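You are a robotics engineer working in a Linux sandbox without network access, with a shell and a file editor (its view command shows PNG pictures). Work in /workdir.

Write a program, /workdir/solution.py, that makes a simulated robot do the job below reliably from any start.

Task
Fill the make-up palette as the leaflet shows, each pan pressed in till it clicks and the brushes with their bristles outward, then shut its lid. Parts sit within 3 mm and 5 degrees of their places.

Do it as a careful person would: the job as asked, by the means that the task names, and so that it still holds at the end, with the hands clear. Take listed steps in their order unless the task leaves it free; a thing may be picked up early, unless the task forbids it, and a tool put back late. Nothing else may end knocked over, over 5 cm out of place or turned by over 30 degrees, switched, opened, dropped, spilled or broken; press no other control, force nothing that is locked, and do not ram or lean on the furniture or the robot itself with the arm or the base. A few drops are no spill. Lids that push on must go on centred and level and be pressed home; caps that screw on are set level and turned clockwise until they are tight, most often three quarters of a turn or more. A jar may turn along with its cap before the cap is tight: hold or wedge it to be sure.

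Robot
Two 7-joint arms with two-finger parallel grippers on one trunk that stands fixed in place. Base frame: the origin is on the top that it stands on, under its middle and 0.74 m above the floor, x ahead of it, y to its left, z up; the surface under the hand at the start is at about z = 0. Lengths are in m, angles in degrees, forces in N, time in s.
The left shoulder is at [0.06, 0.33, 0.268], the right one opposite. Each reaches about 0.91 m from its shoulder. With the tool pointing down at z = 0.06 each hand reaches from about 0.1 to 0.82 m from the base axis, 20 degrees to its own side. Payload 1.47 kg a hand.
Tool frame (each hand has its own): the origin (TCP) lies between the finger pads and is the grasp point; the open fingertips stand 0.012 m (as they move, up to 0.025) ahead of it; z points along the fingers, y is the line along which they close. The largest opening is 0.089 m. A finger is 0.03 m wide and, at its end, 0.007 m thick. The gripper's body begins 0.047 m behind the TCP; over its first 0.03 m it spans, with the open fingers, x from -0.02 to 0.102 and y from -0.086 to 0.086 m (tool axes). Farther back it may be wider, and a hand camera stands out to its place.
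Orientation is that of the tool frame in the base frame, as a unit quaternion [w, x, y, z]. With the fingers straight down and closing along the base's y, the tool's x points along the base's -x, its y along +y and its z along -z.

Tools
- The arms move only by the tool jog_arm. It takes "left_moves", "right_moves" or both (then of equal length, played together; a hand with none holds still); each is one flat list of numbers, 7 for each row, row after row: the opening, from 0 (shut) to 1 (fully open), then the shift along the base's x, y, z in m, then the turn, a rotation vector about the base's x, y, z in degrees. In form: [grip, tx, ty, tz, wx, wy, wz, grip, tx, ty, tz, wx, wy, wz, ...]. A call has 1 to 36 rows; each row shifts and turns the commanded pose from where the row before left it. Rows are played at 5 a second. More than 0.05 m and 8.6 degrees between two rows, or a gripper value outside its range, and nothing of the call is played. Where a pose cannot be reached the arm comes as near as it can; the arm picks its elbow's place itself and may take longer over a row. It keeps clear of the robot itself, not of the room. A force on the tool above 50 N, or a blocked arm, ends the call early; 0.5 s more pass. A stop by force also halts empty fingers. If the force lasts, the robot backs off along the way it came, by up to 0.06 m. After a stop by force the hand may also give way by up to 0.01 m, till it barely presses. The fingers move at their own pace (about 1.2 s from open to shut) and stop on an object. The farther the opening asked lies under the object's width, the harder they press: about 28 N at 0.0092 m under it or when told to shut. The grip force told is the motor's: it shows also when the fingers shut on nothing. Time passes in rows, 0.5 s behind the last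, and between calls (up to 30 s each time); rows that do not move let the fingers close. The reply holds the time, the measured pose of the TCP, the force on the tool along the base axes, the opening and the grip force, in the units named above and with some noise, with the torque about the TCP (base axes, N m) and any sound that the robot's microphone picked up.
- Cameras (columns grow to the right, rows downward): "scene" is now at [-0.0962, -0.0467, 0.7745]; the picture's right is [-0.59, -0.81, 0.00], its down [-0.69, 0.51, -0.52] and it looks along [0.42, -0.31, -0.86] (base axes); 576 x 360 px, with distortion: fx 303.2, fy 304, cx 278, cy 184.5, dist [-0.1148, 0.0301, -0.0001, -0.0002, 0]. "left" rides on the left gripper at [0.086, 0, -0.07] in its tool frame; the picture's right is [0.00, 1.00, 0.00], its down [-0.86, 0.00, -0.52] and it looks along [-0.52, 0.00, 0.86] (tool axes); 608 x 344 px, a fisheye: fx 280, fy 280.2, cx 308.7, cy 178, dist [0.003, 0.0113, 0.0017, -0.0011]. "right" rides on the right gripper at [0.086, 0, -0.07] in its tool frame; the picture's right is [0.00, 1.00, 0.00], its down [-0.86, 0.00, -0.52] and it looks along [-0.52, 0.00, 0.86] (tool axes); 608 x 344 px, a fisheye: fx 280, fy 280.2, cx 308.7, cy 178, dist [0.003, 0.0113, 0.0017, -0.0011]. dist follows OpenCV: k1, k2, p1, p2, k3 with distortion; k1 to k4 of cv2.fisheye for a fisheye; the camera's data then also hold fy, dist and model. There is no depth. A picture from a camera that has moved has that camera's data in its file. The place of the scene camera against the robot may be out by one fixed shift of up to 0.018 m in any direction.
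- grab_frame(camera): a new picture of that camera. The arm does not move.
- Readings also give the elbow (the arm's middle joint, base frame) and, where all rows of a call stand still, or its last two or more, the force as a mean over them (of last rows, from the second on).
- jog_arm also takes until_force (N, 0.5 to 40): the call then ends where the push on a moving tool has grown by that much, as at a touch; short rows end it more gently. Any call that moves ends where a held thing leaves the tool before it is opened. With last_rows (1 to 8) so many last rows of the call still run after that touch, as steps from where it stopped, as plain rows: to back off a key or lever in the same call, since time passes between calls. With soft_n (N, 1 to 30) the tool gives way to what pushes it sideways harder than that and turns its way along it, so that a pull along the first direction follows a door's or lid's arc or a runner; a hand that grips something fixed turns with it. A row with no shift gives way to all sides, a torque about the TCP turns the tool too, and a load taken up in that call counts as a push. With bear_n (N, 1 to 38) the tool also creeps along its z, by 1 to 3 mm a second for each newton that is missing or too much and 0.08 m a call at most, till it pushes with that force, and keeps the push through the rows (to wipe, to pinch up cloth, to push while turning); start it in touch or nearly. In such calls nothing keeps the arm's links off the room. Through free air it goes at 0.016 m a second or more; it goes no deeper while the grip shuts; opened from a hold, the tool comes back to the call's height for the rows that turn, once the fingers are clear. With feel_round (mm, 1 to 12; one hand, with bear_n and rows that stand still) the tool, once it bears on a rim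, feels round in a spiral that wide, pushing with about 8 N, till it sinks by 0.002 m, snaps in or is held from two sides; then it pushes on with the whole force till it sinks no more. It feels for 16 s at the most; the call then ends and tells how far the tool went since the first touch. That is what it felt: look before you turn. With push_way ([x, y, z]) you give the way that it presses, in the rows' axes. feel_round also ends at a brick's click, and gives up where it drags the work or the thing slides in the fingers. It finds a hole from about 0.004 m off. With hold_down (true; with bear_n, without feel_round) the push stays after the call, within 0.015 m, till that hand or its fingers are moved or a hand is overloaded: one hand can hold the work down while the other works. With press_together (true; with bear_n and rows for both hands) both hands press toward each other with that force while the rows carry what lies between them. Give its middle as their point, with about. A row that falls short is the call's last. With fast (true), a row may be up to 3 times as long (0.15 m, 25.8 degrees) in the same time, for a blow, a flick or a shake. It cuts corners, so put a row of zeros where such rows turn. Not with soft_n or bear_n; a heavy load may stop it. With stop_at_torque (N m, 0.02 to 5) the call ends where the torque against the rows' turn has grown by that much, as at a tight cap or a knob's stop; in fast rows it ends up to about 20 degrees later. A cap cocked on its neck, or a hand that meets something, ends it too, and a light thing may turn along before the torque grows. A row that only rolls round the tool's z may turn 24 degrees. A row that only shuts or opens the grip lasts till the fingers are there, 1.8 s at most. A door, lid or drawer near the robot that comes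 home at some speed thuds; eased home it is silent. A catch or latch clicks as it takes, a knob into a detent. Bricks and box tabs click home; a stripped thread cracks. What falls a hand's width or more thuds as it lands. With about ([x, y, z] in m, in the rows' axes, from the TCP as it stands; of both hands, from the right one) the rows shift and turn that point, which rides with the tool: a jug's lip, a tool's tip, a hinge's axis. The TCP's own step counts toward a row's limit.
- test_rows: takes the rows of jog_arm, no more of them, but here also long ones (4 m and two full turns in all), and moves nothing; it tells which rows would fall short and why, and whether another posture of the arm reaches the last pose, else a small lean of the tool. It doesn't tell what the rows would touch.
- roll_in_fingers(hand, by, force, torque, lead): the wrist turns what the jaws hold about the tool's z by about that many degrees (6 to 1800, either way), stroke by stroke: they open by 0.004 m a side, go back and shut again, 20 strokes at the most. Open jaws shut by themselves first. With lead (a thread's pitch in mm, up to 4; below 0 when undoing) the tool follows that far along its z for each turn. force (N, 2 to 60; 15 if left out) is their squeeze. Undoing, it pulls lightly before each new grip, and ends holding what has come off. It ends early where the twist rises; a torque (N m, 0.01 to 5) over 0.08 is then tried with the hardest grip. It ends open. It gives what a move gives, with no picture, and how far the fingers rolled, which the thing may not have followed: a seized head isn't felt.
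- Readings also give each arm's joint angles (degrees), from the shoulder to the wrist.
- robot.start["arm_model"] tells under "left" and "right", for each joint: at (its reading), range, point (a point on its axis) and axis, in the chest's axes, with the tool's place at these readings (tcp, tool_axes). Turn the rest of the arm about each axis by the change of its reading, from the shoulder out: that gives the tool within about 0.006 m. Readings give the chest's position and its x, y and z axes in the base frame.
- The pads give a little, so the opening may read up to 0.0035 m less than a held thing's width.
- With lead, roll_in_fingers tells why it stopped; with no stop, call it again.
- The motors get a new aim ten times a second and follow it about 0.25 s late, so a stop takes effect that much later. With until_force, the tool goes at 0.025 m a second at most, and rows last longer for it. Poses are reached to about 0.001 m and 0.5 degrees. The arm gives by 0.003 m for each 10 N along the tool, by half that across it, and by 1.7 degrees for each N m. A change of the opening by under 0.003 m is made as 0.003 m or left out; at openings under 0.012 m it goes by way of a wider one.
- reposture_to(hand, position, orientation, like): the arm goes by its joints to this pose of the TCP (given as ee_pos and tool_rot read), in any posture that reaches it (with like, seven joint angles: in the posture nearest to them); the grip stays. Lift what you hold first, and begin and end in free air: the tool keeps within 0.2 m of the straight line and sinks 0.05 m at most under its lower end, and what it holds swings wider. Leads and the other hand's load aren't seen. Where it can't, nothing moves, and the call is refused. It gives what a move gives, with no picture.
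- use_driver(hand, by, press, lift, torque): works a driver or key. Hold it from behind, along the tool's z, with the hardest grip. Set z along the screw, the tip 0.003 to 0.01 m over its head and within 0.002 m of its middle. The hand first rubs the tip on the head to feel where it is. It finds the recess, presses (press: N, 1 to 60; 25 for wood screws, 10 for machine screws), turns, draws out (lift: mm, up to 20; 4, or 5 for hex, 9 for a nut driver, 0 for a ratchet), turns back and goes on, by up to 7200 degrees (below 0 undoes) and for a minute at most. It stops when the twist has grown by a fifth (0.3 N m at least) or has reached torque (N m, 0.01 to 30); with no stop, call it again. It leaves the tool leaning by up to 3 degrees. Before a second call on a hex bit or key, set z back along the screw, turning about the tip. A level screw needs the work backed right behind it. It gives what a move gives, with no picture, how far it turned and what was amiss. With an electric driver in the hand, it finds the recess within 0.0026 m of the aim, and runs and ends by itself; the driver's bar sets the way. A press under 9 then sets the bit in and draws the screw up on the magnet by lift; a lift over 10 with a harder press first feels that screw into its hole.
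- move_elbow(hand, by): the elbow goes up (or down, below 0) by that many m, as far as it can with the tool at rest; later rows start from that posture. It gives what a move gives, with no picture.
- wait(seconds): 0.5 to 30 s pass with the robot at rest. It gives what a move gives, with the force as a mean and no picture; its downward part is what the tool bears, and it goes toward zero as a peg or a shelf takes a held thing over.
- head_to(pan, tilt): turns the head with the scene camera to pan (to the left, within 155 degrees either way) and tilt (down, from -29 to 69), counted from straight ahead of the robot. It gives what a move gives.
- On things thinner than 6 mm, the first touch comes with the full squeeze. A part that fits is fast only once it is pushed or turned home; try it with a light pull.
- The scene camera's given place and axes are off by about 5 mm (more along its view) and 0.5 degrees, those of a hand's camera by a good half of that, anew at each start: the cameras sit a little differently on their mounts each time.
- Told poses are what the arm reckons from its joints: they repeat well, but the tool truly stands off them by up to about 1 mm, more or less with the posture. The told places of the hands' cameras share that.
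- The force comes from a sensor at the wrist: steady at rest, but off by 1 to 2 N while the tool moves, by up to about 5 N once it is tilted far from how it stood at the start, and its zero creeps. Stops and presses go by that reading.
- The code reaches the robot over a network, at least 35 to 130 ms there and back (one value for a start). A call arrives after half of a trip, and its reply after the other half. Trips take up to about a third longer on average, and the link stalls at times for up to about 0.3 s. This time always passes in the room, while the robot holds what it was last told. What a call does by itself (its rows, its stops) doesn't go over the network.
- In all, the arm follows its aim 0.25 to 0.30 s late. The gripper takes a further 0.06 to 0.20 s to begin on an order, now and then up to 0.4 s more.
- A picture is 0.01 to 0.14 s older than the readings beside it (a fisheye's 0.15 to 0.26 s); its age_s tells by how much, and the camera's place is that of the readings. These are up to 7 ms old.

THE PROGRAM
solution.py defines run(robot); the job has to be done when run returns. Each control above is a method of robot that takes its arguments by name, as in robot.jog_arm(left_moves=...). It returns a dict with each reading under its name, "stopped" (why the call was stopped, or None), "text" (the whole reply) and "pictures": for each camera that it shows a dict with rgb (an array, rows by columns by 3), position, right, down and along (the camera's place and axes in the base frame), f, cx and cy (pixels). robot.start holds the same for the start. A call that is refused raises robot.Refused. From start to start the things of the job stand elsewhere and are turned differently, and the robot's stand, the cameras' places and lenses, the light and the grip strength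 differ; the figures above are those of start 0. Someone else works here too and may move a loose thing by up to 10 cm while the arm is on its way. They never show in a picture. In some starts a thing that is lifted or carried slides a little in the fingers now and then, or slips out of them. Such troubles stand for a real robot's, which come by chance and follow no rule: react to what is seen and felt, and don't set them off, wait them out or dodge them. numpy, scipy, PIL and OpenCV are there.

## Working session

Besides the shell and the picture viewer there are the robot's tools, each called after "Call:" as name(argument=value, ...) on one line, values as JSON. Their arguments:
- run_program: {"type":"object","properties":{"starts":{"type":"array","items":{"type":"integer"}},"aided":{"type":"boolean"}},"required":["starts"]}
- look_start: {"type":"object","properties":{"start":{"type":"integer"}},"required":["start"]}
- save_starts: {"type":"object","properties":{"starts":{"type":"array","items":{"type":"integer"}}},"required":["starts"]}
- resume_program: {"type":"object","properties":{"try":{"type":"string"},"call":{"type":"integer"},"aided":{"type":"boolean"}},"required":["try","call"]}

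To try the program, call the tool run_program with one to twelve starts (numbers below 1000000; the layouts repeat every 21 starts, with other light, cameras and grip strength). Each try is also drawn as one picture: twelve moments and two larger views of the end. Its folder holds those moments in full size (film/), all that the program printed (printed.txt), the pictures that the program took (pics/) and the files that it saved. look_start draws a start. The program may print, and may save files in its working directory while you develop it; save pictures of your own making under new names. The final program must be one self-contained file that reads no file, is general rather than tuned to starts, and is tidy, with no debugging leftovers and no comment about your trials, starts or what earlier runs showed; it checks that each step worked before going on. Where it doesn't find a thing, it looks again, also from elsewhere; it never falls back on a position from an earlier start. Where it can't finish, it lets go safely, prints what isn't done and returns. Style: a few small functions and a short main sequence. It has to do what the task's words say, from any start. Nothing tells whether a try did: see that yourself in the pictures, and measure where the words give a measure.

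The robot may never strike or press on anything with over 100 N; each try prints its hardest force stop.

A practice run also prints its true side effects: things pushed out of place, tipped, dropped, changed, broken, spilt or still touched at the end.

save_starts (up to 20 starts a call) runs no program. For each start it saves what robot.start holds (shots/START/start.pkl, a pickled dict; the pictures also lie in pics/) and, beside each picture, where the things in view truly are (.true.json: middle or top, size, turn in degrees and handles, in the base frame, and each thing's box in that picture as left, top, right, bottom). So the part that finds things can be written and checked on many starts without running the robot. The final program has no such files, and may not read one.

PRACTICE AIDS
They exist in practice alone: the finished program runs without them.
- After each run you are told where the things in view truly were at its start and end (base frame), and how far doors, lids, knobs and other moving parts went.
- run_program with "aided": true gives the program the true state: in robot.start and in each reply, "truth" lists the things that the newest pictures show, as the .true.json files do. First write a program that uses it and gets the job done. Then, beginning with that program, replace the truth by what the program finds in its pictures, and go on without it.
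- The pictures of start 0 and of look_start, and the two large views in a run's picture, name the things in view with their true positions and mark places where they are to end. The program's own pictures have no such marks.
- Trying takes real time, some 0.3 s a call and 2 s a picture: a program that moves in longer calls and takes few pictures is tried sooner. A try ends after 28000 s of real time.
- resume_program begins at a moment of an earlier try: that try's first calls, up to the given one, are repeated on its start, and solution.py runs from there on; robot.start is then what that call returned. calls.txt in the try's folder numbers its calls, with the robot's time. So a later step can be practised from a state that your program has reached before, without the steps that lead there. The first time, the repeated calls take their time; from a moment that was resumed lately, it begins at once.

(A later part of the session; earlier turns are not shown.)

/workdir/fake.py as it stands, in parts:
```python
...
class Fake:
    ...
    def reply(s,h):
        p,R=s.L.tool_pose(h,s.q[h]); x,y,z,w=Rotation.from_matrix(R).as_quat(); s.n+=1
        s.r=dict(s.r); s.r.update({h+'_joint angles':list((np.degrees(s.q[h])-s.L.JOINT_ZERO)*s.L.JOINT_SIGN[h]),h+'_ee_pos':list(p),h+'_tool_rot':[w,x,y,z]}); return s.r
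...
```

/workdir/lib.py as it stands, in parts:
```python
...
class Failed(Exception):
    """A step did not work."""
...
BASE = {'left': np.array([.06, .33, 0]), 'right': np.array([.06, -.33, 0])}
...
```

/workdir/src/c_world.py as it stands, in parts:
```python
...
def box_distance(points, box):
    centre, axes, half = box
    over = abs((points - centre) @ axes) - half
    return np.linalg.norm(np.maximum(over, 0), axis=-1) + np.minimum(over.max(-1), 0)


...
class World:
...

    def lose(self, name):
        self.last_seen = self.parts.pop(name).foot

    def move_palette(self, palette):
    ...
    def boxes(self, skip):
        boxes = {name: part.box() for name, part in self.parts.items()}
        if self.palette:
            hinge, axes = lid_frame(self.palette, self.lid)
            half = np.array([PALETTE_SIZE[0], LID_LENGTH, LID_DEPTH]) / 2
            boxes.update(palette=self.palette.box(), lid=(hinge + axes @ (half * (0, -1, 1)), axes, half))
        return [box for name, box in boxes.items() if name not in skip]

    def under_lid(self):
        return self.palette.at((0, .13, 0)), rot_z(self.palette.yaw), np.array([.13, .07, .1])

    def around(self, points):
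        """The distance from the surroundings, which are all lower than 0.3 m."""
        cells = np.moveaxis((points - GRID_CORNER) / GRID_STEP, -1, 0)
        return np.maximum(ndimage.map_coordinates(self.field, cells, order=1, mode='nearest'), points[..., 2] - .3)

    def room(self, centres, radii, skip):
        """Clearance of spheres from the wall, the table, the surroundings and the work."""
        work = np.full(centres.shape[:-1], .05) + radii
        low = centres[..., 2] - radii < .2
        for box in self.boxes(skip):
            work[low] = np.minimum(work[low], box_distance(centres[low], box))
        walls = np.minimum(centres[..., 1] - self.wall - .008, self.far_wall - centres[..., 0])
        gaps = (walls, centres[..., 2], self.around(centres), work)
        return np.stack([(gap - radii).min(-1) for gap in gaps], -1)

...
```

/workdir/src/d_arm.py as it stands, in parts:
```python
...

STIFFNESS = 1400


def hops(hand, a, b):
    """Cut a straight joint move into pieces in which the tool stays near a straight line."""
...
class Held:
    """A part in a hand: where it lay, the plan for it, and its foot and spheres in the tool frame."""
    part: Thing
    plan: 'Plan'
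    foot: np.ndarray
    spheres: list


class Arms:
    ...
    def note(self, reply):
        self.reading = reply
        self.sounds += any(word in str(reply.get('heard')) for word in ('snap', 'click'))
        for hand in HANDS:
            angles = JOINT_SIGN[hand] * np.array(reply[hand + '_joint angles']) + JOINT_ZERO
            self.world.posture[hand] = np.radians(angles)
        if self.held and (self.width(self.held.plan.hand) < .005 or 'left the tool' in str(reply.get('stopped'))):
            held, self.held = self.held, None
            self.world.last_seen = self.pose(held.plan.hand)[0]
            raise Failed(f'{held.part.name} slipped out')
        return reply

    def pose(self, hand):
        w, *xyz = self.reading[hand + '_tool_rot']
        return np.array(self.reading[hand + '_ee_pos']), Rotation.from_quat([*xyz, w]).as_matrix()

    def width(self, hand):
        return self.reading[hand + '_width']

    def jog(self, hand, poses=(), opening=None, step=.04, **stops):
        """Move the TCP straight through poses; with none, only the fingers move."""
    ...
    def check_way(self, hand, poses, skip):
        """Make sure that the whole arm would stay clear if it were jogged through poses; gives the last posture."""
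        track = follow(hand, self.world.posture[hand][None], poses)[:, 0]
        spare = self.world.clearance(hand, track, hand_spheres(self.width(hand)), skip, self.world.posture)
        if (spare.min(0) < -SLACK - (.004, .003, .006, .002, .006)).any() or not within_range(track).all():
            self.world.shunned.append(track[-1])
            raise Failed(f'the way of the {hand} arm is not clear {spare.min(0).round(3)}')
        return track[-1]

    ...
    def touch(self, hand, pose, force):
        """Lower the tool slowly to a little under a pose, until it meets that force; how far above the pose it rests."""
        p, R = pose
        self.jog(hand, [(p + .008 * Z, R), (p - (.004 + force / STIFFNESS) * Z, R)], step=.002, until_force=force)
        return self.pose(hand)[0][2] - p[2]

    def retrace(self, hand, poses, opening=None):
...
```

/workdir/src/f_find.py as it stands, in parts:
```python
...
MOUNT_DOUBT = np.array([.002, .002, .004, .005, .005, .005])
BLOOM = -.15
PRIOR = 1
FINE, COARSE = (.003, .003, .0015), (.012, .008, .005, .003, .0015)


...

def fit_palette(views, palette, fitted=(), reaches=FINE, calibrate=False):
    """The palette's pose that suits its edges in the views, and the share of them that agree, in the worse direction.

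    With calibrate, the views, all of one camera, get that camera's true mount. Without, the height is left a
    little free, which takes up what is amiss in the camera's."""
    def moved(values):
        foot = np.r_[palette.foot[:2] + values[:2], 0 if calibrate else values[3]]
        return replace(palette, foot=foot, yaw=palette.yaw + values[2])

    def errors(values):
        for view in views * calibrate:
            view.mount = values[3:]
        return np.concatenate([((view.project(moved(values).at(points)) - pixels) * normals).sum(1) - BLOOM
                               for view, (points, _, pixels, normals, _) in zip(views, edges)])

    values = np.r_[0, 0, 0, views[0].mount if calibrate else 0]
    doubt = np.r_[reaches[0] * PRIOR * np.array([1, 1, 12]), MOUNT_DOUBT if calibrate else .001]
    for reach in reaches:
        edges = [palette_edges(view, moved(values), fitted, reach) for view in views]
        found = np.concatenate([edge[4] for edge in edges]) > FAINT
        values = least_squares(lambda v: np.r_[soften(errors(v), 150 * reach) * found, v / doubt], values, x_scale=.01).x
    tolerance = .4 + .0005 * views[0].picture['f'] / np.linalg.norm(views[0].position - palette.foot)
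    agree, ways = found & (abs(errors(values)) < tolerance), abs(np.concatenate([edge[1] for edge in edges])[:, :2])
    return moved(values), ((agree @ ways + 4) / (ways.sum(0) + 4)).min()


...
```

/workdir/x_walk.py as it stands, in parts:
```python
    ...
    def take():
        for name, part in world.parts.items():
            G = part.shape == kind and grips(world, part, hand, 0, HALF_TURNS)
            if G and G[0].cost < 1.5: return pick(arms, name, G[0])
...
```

```bash
cd /workdir && cat dev.py build.sh; cat t40.py; cat feas.py
```

```text
# ---- development wrapper: logs only
import pickle, time, traceback, builtins
STATE = {'arms': None, 'n': 0, 'truth': {}}
def DEBUG(*a):
    arms = STATE['arms']
    with open('log.txt', 'a') as f: builtins.print('%6.1f' % (arms.reading['clock'] if arms else 0), *a, file=f)
def print(*a):
    DEBUG('PRINT', *a); STATE.setdefault('prints', []).append(' '.join(map(str, a)))
    P = STATE['prints']
    if len(P) > STATE.get('max', 14) or STATE['arms'].reading['clock'] > 1900 or sum('nowhere' in p or 'no way to take' in p for p in P) > 1: raise RuntimeError('dev abort')
def _extra(r):
    return {k: v for k, v in r.items() if not k.startswith(('left_', 'right_', 'chest', 'head', 'text', 'truth', 'pictures', 'clock', 'right joints', 'left joints', 'arm_model')) and v is not None and 'so far' not in k}
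def _deg(q): return np.round(np.degrees(q)).astype(int).tolist()
def _things(T):
    out = {}
    for t in T or []:
        n = t['name']
        if 'size' not in t: continue
        yaw = np.radians(t.get('yaw', 0)); foot = np.array([*t['centre'][:2], t['foot_top_z'][0]]); k = n.split()[0]
        if n == 'make-up palette': out['palette'] = Thing('palette', 'palette', foot, yaw)
        elif n.endswith('eye brush'): out[k + ' brush'] = Thing(k + ' brush', 'brush', foot, yaw)
        elif k in LEAFLET and n.endswith(' pan'): out[k] = Thing(k, LEAFLET[k][0], foot, yaw)
    return out
def ERR(thing):
    t = STATE['truth'].get(thing.name)
    if t is None: return 'no truth'
    period = {'square': np.pi / 2, 'round': 1e-6}.get(thing.shape, 2 * np.pi)
    return 'err %s %.1f' % (np.round((thing.foot - t.foot) * 1e3, 1), np.degrees(wrap(thing.yaw - t.yaw, period)))
_init = Arms.__init__
def _new_init(self, robot, world):
    _init(self, _Robot(robot), world); STATE['arms'] = self
class _Robot:
    def __init__(self, robot): self.r = robot
    def __getattr__(self, name):
        f = getattr(self.r, name)
        if name in ('Refused', 'start'): return f
        def g(**k):
            try:
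                r = f(**k)
                if name == 'grab_frame': STATE['frame'] = r
                return r
            except self.r.Refused as e:
                STATE['refusal'] = str(e); DEBUG('REFUSED', name, str(e)[:300]); raise
        return g
Arms.__init__ = _new_init
_look0 = Arms.look
def _look(self, camera):
    v = _look0(self, camera); r = STATE['frame']; STATE['n'] += 1
    STATE['truth'] = _things(r.get('truth')); STATE.setdefault('all', {}).update(STATE['truth'])
    who = traceback.extract_stack(limit=2)[0].name
    w = self.world
    pickle.dump((v.picture, {k: x for k, x in self.reading.items() if k not in ('pictures', 'truth', 'arm_model')}, r.get('truth'),
                 dict(mount=self.mount[camera], wall=w.wall, lid=w.lid, fitted=list(w.fitted), palette=w.palette and (w.palette.foot, w.palette.yaw),
                      screens=v.screens, parts={n: (t.foot, t.yaw) for n, t in w.parts.items()})), open('p%03d_%s_%s.pkl' % (STATE['n'], who, camera), 'wb'))
    DEBUG('look', STATE['n'], who, camera)
    return v
Arms.look = _look
_hop = Arms.hop
def _new_hop(self, hand, q):
    t0 = self.reading['clock']; res = 'exc'; pose = tool_pose(hand, q)
    try:
        res = _hop(self, hand, q); return res
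    except Failed as e:
        res = str(e); raise
    finally:
        q1 = self.world.posture[hand]
        if abs(q1 - q).max() > .2: DEBUG('  strayed to', _deg(q1), STATE.pop('refusal', ''))
        DEBUG('  hop', hand, _deg(q), np.round(pose[0], 3), 'dev', int(abs(np.degrees(q1 - q)).max()), 'T %.1f' % (self.reading['clock'] - t0), res, 'w', self.width(hand), _extra(self.reading) or '')
Arms.hop = _new_hop
_jog = Arms.jog
def _new_jog(self, hand, poses=(), opening=None, *a, **k):
    r = _jog(self, hand, poses, opening, *a, **k)
    DEBUG('  jog', hand, len(poses), opening and round(opening, 4), k, 'p', r[hand + '_ee_pos'], 'off', np.round((self.pose(hand)[0] - poses[-1][0]) * 1e3, 1) if len(poses) else '', 'F', r[hand + '_force'], 'w', r[hand + '_width'], _extra(r) or '')
    return r
Arms.jog = _new_jog
def _traced(name, after=None):
    f = globals().get(name)
    if f is None: return
    def g(*a, **k):
        r = f(*a, **k)
        if after: after(r, *a, **k)
        return r
    globals()[name] = g
def _after_survey(r, arms):
    w = arms.world; STATE['truth'] = STATE.get('all', {})
    DEBUG('survey wall', round(w.wall, 3), 'palette', ERR(w.palette), 'parts', len(w.parts), {n: ERR(p) for n, p in w.parts.items()}, 'mount', {h: np.round(m, 4).tolist() for h, m in arms.mount.items()})
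    pickle.dump((w.heights, w.wall), open('heights.pkl', 'wb'))
_traced('survey', _after_survey)
_traced('sight', lambda r, *a, **k: DEBUG('sight', r.name, np.round(r.foot, 4), ERR(r)))
_traced('fit_palette', lambda r, *a, **k: DEBUG('palette', np.round(r[0].foot, 4), round(np.degrees(r[0].yaw), 2), ERR(r[0]), 'share %.2f' % r[1]))
_traced('spot_stray', lambda r, *a, **k: r and DEBUG('stray', np.round(r.foot, 4), ERR(r), [t for t in STATE['frame'].get('truth') or [] if t['name'].startswith(r.name.split()[0] + ' ')][:1]))
_run = run
def run(robot):
    t0 = time.time()
    try:
        _run(robot)
    except Exception:
        DEBUG(traceback.format_exc()); builtins.print(traceback.format_exc()[-300:])
    P = STATE.get('prints', ['']); builtins.print(len(P) - 1, 'mishaps;', P[-1][:200])
    import resource
    builtins.print('real', round(time.time() - t0), 'cpu', round(time.process_time()), 'MB', resource.getrusage(0).ru_maxrss // 1024, 'clock', STATE['arms'].reading['clock'], 'pics', STATE['n'])
#!/bin/sh
cd /workdir; cat src/[a-z]_*.py > lib.py; cat lib.py dev.py "$@" > solution.py; python3 -c "import ast;ast.parse(open('solution.py').read())"
# offline feasibility of the whole sequence of transfers
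from feas import *
def desc(p): return '%s%d/%d n%d c%.1f'%(p.hand[0].upper(),np.degrees(p.take.lean),np.degrees(p.put.turn),len(p.carry),p.take.cost)
for i in map(int,sys.argv[1:]):
    w=world_of(i); w.far_wall=.72; out=[]; t0=time.time(); worst=0
    for name in LEAFLET:
        t=time.time(); p=plan_fitting(w,w.parts[name]); s=''
        if not p:
            for a in np.radians([140,88,70]):
                ww=w.with_lid(a); takes=plan_fetching(ww,w.parts[name])
                if takes: break
            q=next(filter(None,(plan_setting_down(ww,take) for take in takes[:4])),None)
            s='[%d %s]'%(np.degrees(a),desc(q) if q else 'NONE%d'%len(takes))
            if q: w.parts[name]=q.put.part; p=plan_fitting(w,w.parts[name])
        worst=max(worst,time.time()-t)
        if s or not p or p.take.cost>2.5 or len(p.carry)>30: out.append(name[:4]+s+(desc(p) if p else 'FAIL'))
        if p: w.posture[p.hand]=p.put.posture
        w.fitted.append(name); w.move_palette(w.palette)
    print(i,'T%d/%d'%(time.time()-t0,worst),'; '.join(out),flush=True)
from vis0 import *
import sys, time
def world_of(i):
    w = World(); T = truth(i); w.palette = T.pop('palette'); w.parts = T
    f = f'data/{i}/H.pkl'
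    if not os.path.exists(f): pickle.dump((find_wall(views(i,'right?')), find_heights(views(i,'scene?','left?','right?','cal*'))), open(f,'wb'))
    w.wall, H = pickle.load(open(f,'rb')); w.set_heights(H); w.posture = dict(PARK)
    return w
if __name__ == '__main__':
  for i in map(int, sys.argv[1:]):
    w = world_of(i); t = time.time(); out = []
    for name in LEAFLET:
        part = w.parts[name]; goal = place_of(name, w.palette); best = None; anyp = anyq = None
        for lean in LEANS:
            for h in HANDS:
                P = grips(w, part, h, lean, TURNS[part.shape]); Q = grips(w, goal, h, lean, (0, np.pi), ['palette'])
                if P and (anyp is None or P[0].cost < anyp.cost): anyp = P[0]
                if Q and (anyq is None or Q[0].cost < anyq.cost): anyq = Q[0]
                for p in P:
                    for q in Q:
                        if part.shape == 'brush' and p.turn != q.turn: continue
                        if best is None or p.cost + q.cost < best[0]: best = (p.cost + q.cost, h, lean)
            if best and best[0] < 2.5: break
        f = lambda g: '%s%d:%.1f' % (g.hand[0], round(np.degrees(g.lean)), g.cost) if g else 'NONE'
        if not best or best[0] > 4 or best[2]: out.append('%s %s' % (name[:5], '%s%d:%.1f' % (best[1][0], round(np.degrees(best[2])), best[0]) if best else 'relay(%s,%s)' % (f(anyp), f(anyq))))
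        w.parts[name] = goal
    print(i, '%.0fs' % (time.time() - t), ' | '.join(out), flush=True)
```

```bash
cd /workdir && cat t48.py; cat vis0.py; cat sm.py; cat lg.sh; cat rw.py; cat t57.py; ls runs | tail -12; nproc; free -m
```

```text
from rw import *
from feas import world_of
def diag(w,part,mode,parks=(PARK,)):
    res=[]
    for h in HANDS:
      best=[]
      for lean in np.radians([0,15,-15,30,-30,45,55,65]):
        for turn in (HALF_TURNS if part.shape=='brush' and mode=='grip' else ANY_TURNS):
          for along in ((0,-.035,.02) if part.shape=='brush' else (0,)):
            q=replace(part,foot=part.at(along*X))
            if mode=='grip': g=hand_spheres(span(part,turn)+PLAY); P=approach(grip_pose(q,turn,lean))
            else:
                g=hand_spheres(0); p,R=press_pose(q,turn,lean)
                if part.shape!='brush': p=p-.007*np.sign(lean)*rot_z(part.yaw+turn)@X*-1*MODE
                P=approach((p,R))[2:]
            room=w.room(np.array([p+g[:,:3]@R.T for p,R in P]),g[:,3]*1.25,touched(part)).min(0)
            if room.min()<-.012: continue
            Q=postures(h,*P[-1])[::2]
            if not len(Q): continue
            T=follow(h,Q,P[::-1]); ok=within_range(T).all(0)
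            if not ok.any(): continue
            for ip,park in enumerate(parks):
              s=np.minimum(w.clearance(h,T[0,ok],g,touched(part),park),w.clearance(h,T[-1,ok],g,touched(part),park)); sc=s.copy(); sc[:,1]+=.02*(sc[:,1]>0); sc[:,3]+=.02*(sc[:,3]>0)
              k=(sc.min(1)-.001*strain(Q[ok])).argmax(); best.append((sc[k].min(),h,round(np.degrees(lean)),round(np.degrees(turn)),along,ip,(s[k]*1e3).round().astype(int).tolist(),round(strain(Q[ok][k]),1),deg(Q[ok][k])))
      for r in sorted(best,key=lambda r:-r[0])[:2]: print('   ',mode,*r[1:])
MODE=0
if __name__=='__main__':
  for i,name in ((1,'frost'),(10,'moss'),(14,'white brush'),(15,'plum')):
    w=world_of(i); w.far_wall=.72
    for n in list(LEAFLET)[:list(LEAFLET).index(name)]: w.fitted.append(n)
    w.move_palette(w.palette); part=w.parts[name]; print(i,name)
    parks=[PARK]+[dict(PARK,right=np.radians([a,-20,0,140,0,90,0])) for a in (-40,45,90)]
    diag(w,part,'grip',parks); diag(w,part,'drag',parks)
from lib import *
import pickle, glob, os
def load(i, n):
    return pickle.load(open(f'data/{i}/{n}.pkl', 'rb'))
def things(T):
    out = {}
    for t in (T.values() if isinstance(T, dict) else T):
        n = t['name']
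        if 'size' not in t: continue
        yaw = np.radians(t.get('yaw', 0)); foot = np.array([*t['centre'][:2], t['foot_top_z'][0]]); k = n.split()[0]
        if n == 'make-up palette': out['palette'] = Thing('palette', 'palette', foot, yaw)
        elif n.endswith('eye brush'): out[k + ' brush'] = Thing(k + ' brush', 'brush', foot, yaw)
        elif k in LEAFLET and n.endswith(' pan'): out[k] = Thing(k, LEAFLET[k][0], foot, yaw)
    return out
def raw(i): return pickle.load(open(f'data/{i}/truth.pkl', 'rb'))
def truth(i): return things(raw(i))
def views(i, *pats):
    return [View(pickle.load(open(f, 'rb'))[0]) for p in pats for f in sorted(glob.glob(f'data/{i}/{p}.pkl'))]
def mont(ims, cols, out='pics/m.png'):
    ims = list(ims)
    while len(ims) % cols: ims.append(np.zeros_like(ims[0]))
    cv2.imwrite(out, np.vstack([np.hstack(ims[k:k + cols]) for k in range(0, len(ims), cols)]))
def calibrated(i):
    """All views of a layout with mounts: name -> (view, truth of that picture)."""
    f = f'data/{i}/mounts.pkl'
    if not os.path.exists(f):
        M = {}
        for h in HANDS:
            V = views(i, f'cal_{h}?', f'{h}?'); fit_palette(V, truth(i)['palette'], (12, 8, 4, 2), True); M[h] = V[0].mount
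        pickle.dump(M, open(f, 'wb'))
    M = pickle.load(open(f, 'rb')); out = {}
    for f in sorted(glob.glob(f'data/{i}/*.pkl')):
        n = os.path.basename(f)[:-4]
        if n in ('truth', 'H', 'mounts'): continue
        p, r, t = pickle.load(open(f, 'rb'))
        out[n] = View(p, M['left'] if 'left' in n else M['right'] if 'right' in n else np.zeros(6)), things(t)
    return out
def tool(r,h):
    w,*xyz=r[h+'_tool_rot']; return np.array(r[h+'_ee_pos']),Rotation.from_quat([*xyz,w]).as_matrix()
def shot(f,mount=None):
    """view with screens, readings, raw truth, world dict, hand"""
    p,r,t,*w=pickle.load(open(f,'rb')); w=w[0] if w else {}; h='left' if 'left' in os.path.basename(f) else 'right'; P,R=tool(r,h)
    g=hand_spheres(r[h+'_width']); S=list(np.c_[P+g[:,:3]@R.T,g[:,3]])
    if r[h+'_gripper_force']>5:
        for x in things(t).values():
            if x.shape!='palette' and np.linalg.norm(x.foot-P)<.06: S+=x.spheres()
    return View(p,w.get('mount',np.zeros(6)) if mount is None else mount,S),r,t,w,h
def seated(t):
    T=things(t); out=[]
    for x in t:
        k=x['name'].split()[0]; k=k+' brush' if x['name'].endswith('eye brush') else k
        if k in T and k in LEAFLET and abs(x['foot_top_z'][0]-.008)<1e-4 and x['tilt']==0:
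            out.append(min(LEAFLET,key=lambda n:np.linalg.norm(place_of(n,T['palette']).foot-T[k].foot)))
    return out
import re,sys
# sm.py run [from to] : summary of a log; with -q only the steps with a mishap
args=[a for a in sys.argv[1:] if a!='-q']; quiet='-q' in sys.argv
a,b=(float(args[1]),float(args[2])) if len(args)>1 else (0,1e9); lines=['']
for l in open(f'runs/{args[0]}/log.txt'):
    m=re.match(r' *([\d.]+) +(\w+) (.*)',l)
    if not m or not a<=float(m[1])<=b: continue
    k,r=m[2],re.sub(r"np.float64\((.*?)\)",r"\1",m[3]); r=re.sub(r"[(),']","",r); r=re.sub(r' +',' ',r); s=None
    e=re.search(r'err \[ ?(\S+) (\S+) (\S+?) ?\] (\S+)',r)
    if k=='plan': lines.append('%d '%float(m[1])+r.replace('right ','R').replace('left ','L').replace(' True',''))
    elif k=='sight' and e and max(abs(float(e[1])),abs(float(e[2])))>2: s='s(%s %s)'%(e[1],e[2])
    elif k=='palette' and e and (max(abs(float(e[1])),abs(float(e[2])))>2.5 or float(r.split()[-1])<.45): s='P(%s %s %s %s)'%(e[1],e[2],e[4],r.split()[-1])
    elif k=='touch': s='t'+r.split()[-1]
    elif k=='press': s='p'+'/'.join(r.split()[-2:])
    elif k=='PRINT': s='!'+r.replace('the ','').replace(' arm found no way',' noway')[:50]
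    elif k=='REFUSED': s='X'
    elif k=='stray': s='stray '+(e[0] if e else '')
    elif k in('needs','lid','shut','note'): s=k+' '+re.sub(r'(\d\.\d\d)\d+',r'\1',r)[:48]
    if s and not (s=='X' and lines[-1].endswith('X')): lines[-1]+=' '+s
for l in lines:
    if not quiet or re.search(r'!|X|s\(|P\(|t\S+ t|note|p[2-9]',l): print(l[:330])
#!/bin/sh
# lg.sh run from to : condensed log between clock times
awk -v a=$2 -v b=$3 '$1+0>=a && $1+0<=b' runs/$1/log.txt | sed -e 's/np.float64(\([^)]*\))/\1/g' -e 's/stopped in row [0-9]* ([a-z]* hand): the force on the tool changed by as much as was asked; the commanded pose now lies on the row.s line, as far along as the tool got/FSTOP/' -e "s/'until_force'/uf/" -e 's/  */ /g' | cut -c1-${4:-200}
from vis0 import *
import time
def world_at(run,n):
    f=glob.glob(f'runs/{run}/p{n:03d}_*')[0]; p,r,t,w=pickle.load(open(f,'rb')); W=World()
    H,W.wall=pickle.load(open(f'runs/{run}/heights.pkl','rb')); W.wall=w['wall']; W.far_wall=.72; W.lid=w['lid']; W.fitted=w['fitted']
    W.palette=Thing('palette','palette',*w['palette']); W.parts={n:Thing(n,LEAFLET[n][0],*v) for n,v in w['parts'].items()}
    W.set_heights(H)
    for h in HANDS: W.posture[h]=np.radians(JOINT_SIGN[h]*np.array(r[h+'_joint angles'])+JOINT_ZERO)
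    return W
deg=lambda q:np.degrees(q).round().astype(int).tolist()
from vis0 import *
import sys,lib
if not os.path.exists('trk.pkl'):
    D=[]
    for f in sorted(glob.glob('runs/030*/p*check_palette*')):
        v,r,t,w,h=shot(f); v.screens=list(w['screens']); T=things(t)
        if 'palette' in T: D.append((f,v,w['fitted'],T['palette'],tool(r,h)))
    pickle.dump([(f,v.picture,v.mount,v.screens,*x) for f,v,*x in D],open('trk.pkl','wb'))
D=[(f,View(p,m,s),*x) for f,p,m,s,*x in pickle.load(open('trk.pkl','rb'))]
for sd,prior,reaches in eval(sys.argv[1]):
    lib.PRIOR=prior; rng=np.random.default_rng(0); E=[]
    for f,v,fitted,tp,(P,R) in D:
        p0=replace(tp,foot=tp.foot+np.r_[rng.normal(0,sd*1e-3,2),0],yaw=tp.yaw+rng.normal(0,sd*.006)); name=[n for n in LEAFLET if n not in fitted][0]
        e=lambda p:((place_of(name,p).foot-place_of(name,tp).foot)@rot_z(tp.yaw))[:2]*1e3
        p,share=fit_palette([v],p0,fitted,reaches); E.append((*e(p),share,P[2]<.075,*e(p0)))
    E=np.array(E); m=abs(E[:,:2]).max(1); lo=E[:,3]>0
    print(sd,prior,reaches,'rms hi',np.sqrt((E[~lo,:2]**2).mean(0)).round(2),'lo',np.sqrt((E[lo,:2]**2).mean(0)).round(2),'>3:',(m>3).sum(),'>4.5',(m>4.5).sum(),'share<.33',(E[:,2]<.33).sum(),'<.45',(E[:,2]<.45).sum(),'shares of bad',np.sort(E[m>4,2])[::-1][:7].round(2),flush=True)
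028_start5
029_start1
029_start2
029_start3
029_start6
029_start7
030_start0
030_start1
030_start17
030_start2
030_start3
030_start7
2
               total        used        free      shared  buff/cache   available
Mem:            3984         365        3628          13         224        3619
Swap:              0           0           0
```

```bash
cd /workdir && python3 - <<'EOF'
import re
def sub(f, a, b, n=1):
    s = open(f).read(); assert s.count(a) >= 1, (f, a); open(f, 'w').write(s.replace(a, b) if n == 0 else s.replace(a, b, n))

# ---- world
sub('src/c_world.py', '''    def lose(self, name):
        self.last_seen = self.parts.pop(name).foot
''', '''    def lose(self, part):
        self.parts.pop(part.name, None)
        self.last_seen = part.foot
''')
sub('src/c_world.py', '''    def room(self, centres, radii, skip):''', '''    def elbow_room(self, name, spots):
        """How much free table a part would have round it at these spots."""
        room = [box_distance(spots, box) for box in (*self.boxes([name, 'lid']), self.under_lid())]
        room += [np.linalg.norm(spots - foot, axis=1) - .14 for foot in (*BASE.values(), np.zeros(3))]
        return np.min([*room, spots[:, 1] - self.wall - .06, self.around(spots + .005 * Z) - .015], 0)

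    def room(self, centres, radii, skip):''')

# ---- palette fit
sub('src/f_find.py', '''PRIOR = 1
FINE, COARSE = (.003, .003, .0015), (.012, .008, .005, .003, .0015)
''', '''REACHES = np.array([.012, .008, .005, .003, .003, .0015])
''')
sub('src/f_find.py', '''def fit_palette(views, palette, fitted=(), reaches=FINE, calibrate=False):
    """The palette's pose that suits its edges in the views, and the share of them that agree, in the worse direction.

    With calibrate, the views, all of one camera, get that camera's true mount. Without, the height is left a
    little free, which takes up what is amiss in the camera's."""''', '''def fit_palette(views, palette, fitted=(), unsure=.012, calibrate=False):
    """The palette's pose that suits its edges in the views, and the share of them that agree, in the worse direction.

    The given pose may be off by about unsure. With calibrate, the views, all of one camera, get that camera's true
    mount. Without, the height is left a little free, which takes up what is amiss in the camera's."""''')
sub('src/f_find.py', '''    doubt = np.r_[reaches[0] * PRIOR * np.array([1, 1, 12]), MOUNT_DOUBT if calibrate else .001]
    for reach in reaches:''', '''    doubt = np.r_[unsure * np.array([1, 1, 12]), MOUNT_DOUBT if calibrate else .001]
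    for reach in REACHES[REACHES < 4 * unsure]:''')

# ---- arms
sub('src/d_arm.py', '''STIFFNESS = 1400
''', '''STIFFNESS = 1400
# An arm that presses down gives way outward, by this share of its reach for each metre that it is told to go on.
SPLAY = .57
''')
sub('src/d_arm.py', '''    """A part in a hand: where it lay, the plan for it, and its foot and spheres in the tool frame."""
    part: Thing
    plan: 'Plan'
    foot: np.ndarray
    spheres: list
''', '''    """A part in a hand: the grip that took it, its foot and spheres in the tool frame, and the way back."""
    take: 'Grip'
    foot: np.ndarray
    spheres: list
    way_back: list
''')
sub('src/d_arm.py', '''        if self.held and (self.width(self.held.plan.hand) < .005 or 'left the tool' in str(reply.get('stopped'))):
            held, self.held = self.held, None
            self.world.last_seen = self.pose(held.plan.hand)[0]
            raise Failed(f'{held.part.name} slipped out')
''', '''        if self.held and (self.width(self.held.take.hand) < .005 or 'left the tool' in str(reply.get('stopped'))):
            take, self.held = self.held.take, None
            p, R = self.pose(take.hand)
            self.world.last_seen, self.retreat[take.hand] = p, [(p + .015 * Z - .02 * R[:, 2], R)]
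            raise Failed(f'{take.part.name} slipped out')
''')
sub('src/d_arm.py', '''arm is not clear {spare.min(0).round(3)}')''', '''arm is not clear')''')
sub('src/d_arm.py', '''        p, R = pose
        self.jog(hand, [(p + .008 * Z, R), (p - (.004 + force / STIFFNESS) * Z, R)], step=.002, until_force=force)
''', '''        p, R = pose
        beyond = (.004 + force / STIFFNESS) * (Z + SPLAY * (p - BASE[hand]) * (1, 1, 0) * (force > 10))
        self.jog(hand, [(p + .008 * Z, R), pose, (p - beyond, R)], step=.002, until_force=force)
''')
EOF
python3 sm.py 030_start3 | head -30; grep -n "touch\|jog" runs/030_start3/log.txt | sed -n '8,24p' | cut -c1-260
```

```text
 X !left noway X !left noway
134 champagne R0 0 0.5 s(2.3 0.6) t3.7 note rub 1.2 2.6 p0.0/1
170 gilt R0 0 0.3 t3.8 note rub 0.8 2.6 p0.2/1
202 copper R0 0 1.5 P(1.7 -0. 2.3 0.18) P(2.8 1.3 0.3 0.82) P(2.6 1.1 0.3 0.62) t4.0 note rub 1.4 3.5 p0.2/1
239 cocoa R0 0 0.4 !cocoa slipped out note found cocoa False [0.37 0.02 0. ] err [2.2 1.1 0
257 cocoa R0 0 0.2 t4.5 note rub 0.7 -0.1 p0.0/1
288 plum R0 0 0.9 s(2.1 1.5) t4.6 note rub 4.5 10.0 p0.1/1
322 petal None note aside petal left 55 4.6 [0.26 0.11 0. ] s(0.1 2.6) s(3.6 0.3)
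366 petal R0 0 1.3 P(-8.3 0.4 0.5 0.19) !palette is not where it was
420 petal R0 0 1.0 t4.0 note rub 1.3 2.7 p-0.1/1
459 frost R15 270 1.3 s(2.1 0.4) t4.4 note rub 1.2 3.4 p-0.6/1
498 slate R0 180 0.6 t3.5 note rub 0.9 2.6 p0.0/1
528 moss R45 180 4.2 s(3.1 -0.6) t1.2 p-1.7/1
563 lagoon L-15 180 1.9 s(2.2 0.3) t4.5 note rub 1.4 3.0 p-1.0/1
608 navy R15 180 1.4 P(1.5 1.9 0.8 0.42) P(1.5 1.9 0.8 0.43) !palette is not where it was
658 navy R15 180 1.1 t6.8 note rub 4.3 6.8 p-0.5/1
690 poppy R45 30 2.8 s(3.1 1.2) P(2.7 -0.6 0.6 0.78) t3.9 note rub 0.8 3.9 p-1.2/1
734 pink brush R0 0 1.2 s(1. 2.2) !pink brush slipped out note found pink brush False [0.00 0.17 0. ] err [0.2 
763 pink brush R0 0 1.2 t0.3 p0.3/0
812 white brush L-15 180 1.5 s(1.3 2.6) P(0.8 -0.2 0.1 0.40) P(0.9 -0.3 0.1 0.41) !palette is not where it was
870 white brush L-15 180 1.0 t0.3 p-0.6/0 lid right -1 0.95 0.0 2.44 1.57 lid held True 0.00 None [0.6 0.2 -2.4] shut click [-0.4 -0.8 1.2] [ 0.25 -0.14 0.02] !Not done: [] 0
100: 159.3 touch champagne 3.7
101: 162.5   jog right 13 None {} p [0.3012, -0.0592, 0.0392] off [0.4 0.1 1.2] F [1.4, -1.0, 2.6] w 0.0301 
103: 163.5   jog right 0 0.0381 {} p [0.3005, -0.0592, 0.0385] off  F [0.0, -0.1, -0.2] w 0.038 
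104: 164.7   jog right 1 None {} p [0.3006, -0.0592, 0.057] off [-0.2  0.4  0.5] F [0.2, -0.3, -0.2] w 0.038 
105: 166.3   jog right 0 0 {} p [0.3004, -0.0591, 0.0569] off  F [0.0, -0.3, -0.3] w 0.0 
106: 169.6   jog right 2 None {'step': 0.002, 'until_force': 24} p [0.3022, -0.0592, 0.0446] off [ 1.4  0.4 21.2] F [0.2, -0.5, 1.3] w 0.0 {'stopped': "stopped in row 14 (right hand): the force on the tool changed by as much as was asked; the commanded pose no
108: 170.9   jog right 4 0.03 {} p [0.2999, -0.0605, 0.1129] off [-1.1 -1.1 -0.1] F [0.3, -0.2, -0.6] w 0.0301 
110: 172.3   jog right 0 0.038 {} p [0.3001, -0.0604, 0.1128] off  F [0.2, -0.1, -0.3] w 0.038 
114: 178.9   jog right 5 None {'until_force': 6} p [0.2136, 0.1175, 0.0307] off [-0.6  0.1  0.2] F [-0.1, -0.5, -0.7] w 0.038 
115: 180.3   jog right 0 0 {} p [0.2136, 0.1175, 0.0307] off  F [0.1, -0.3, 0.2] w 0.0301 
116: 182.4   jog right 4 None {} p [0.2141, 0.118, 0.1047] off [-0.1  0.6 -0.8] F [0.2, -0.1, -0.3] w 0.0301 
117: 185.2   jog right 11 None {} p [0.2984, -0.0951, 0.1132] off [-0.6 -0.1 -0.3] F [0.2, 0.1, -0.3] w 0.0301 
120: 187.8   jog right 4 None {} p [0.303, -0.0939, 0.0542] off [ 0.5 -0.5  0.5] F [0.0, -0.5, -0.3] w 0.0301 
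123: 191.3   jog right 2 None {'step': 0.002, 'until_force': 4} p [0.3026, -0.0936, 0.0425] off [-0.  -0.4 10.7] F [-0.1, -0.6, 0.2] w 0.0301 {'stopped': "stopped in row 8 (right hand): the force on the tool changed by as much as was asked; the commanded pose 
124: 191.3 touch gilt 3.8
125: 194.5   jog right 13 None {} p [0.3036, -0.0931, 0.0395] off [1.  0.1 0.8] F [1.0, -1.5, 2.6] w 0.0301 
127: 195.4   jog right 0 0.0381 {} p [0.3027, -0.0931, 0.0385] off  F [-0.1, -0.3, -0.2] w 0.038 
```

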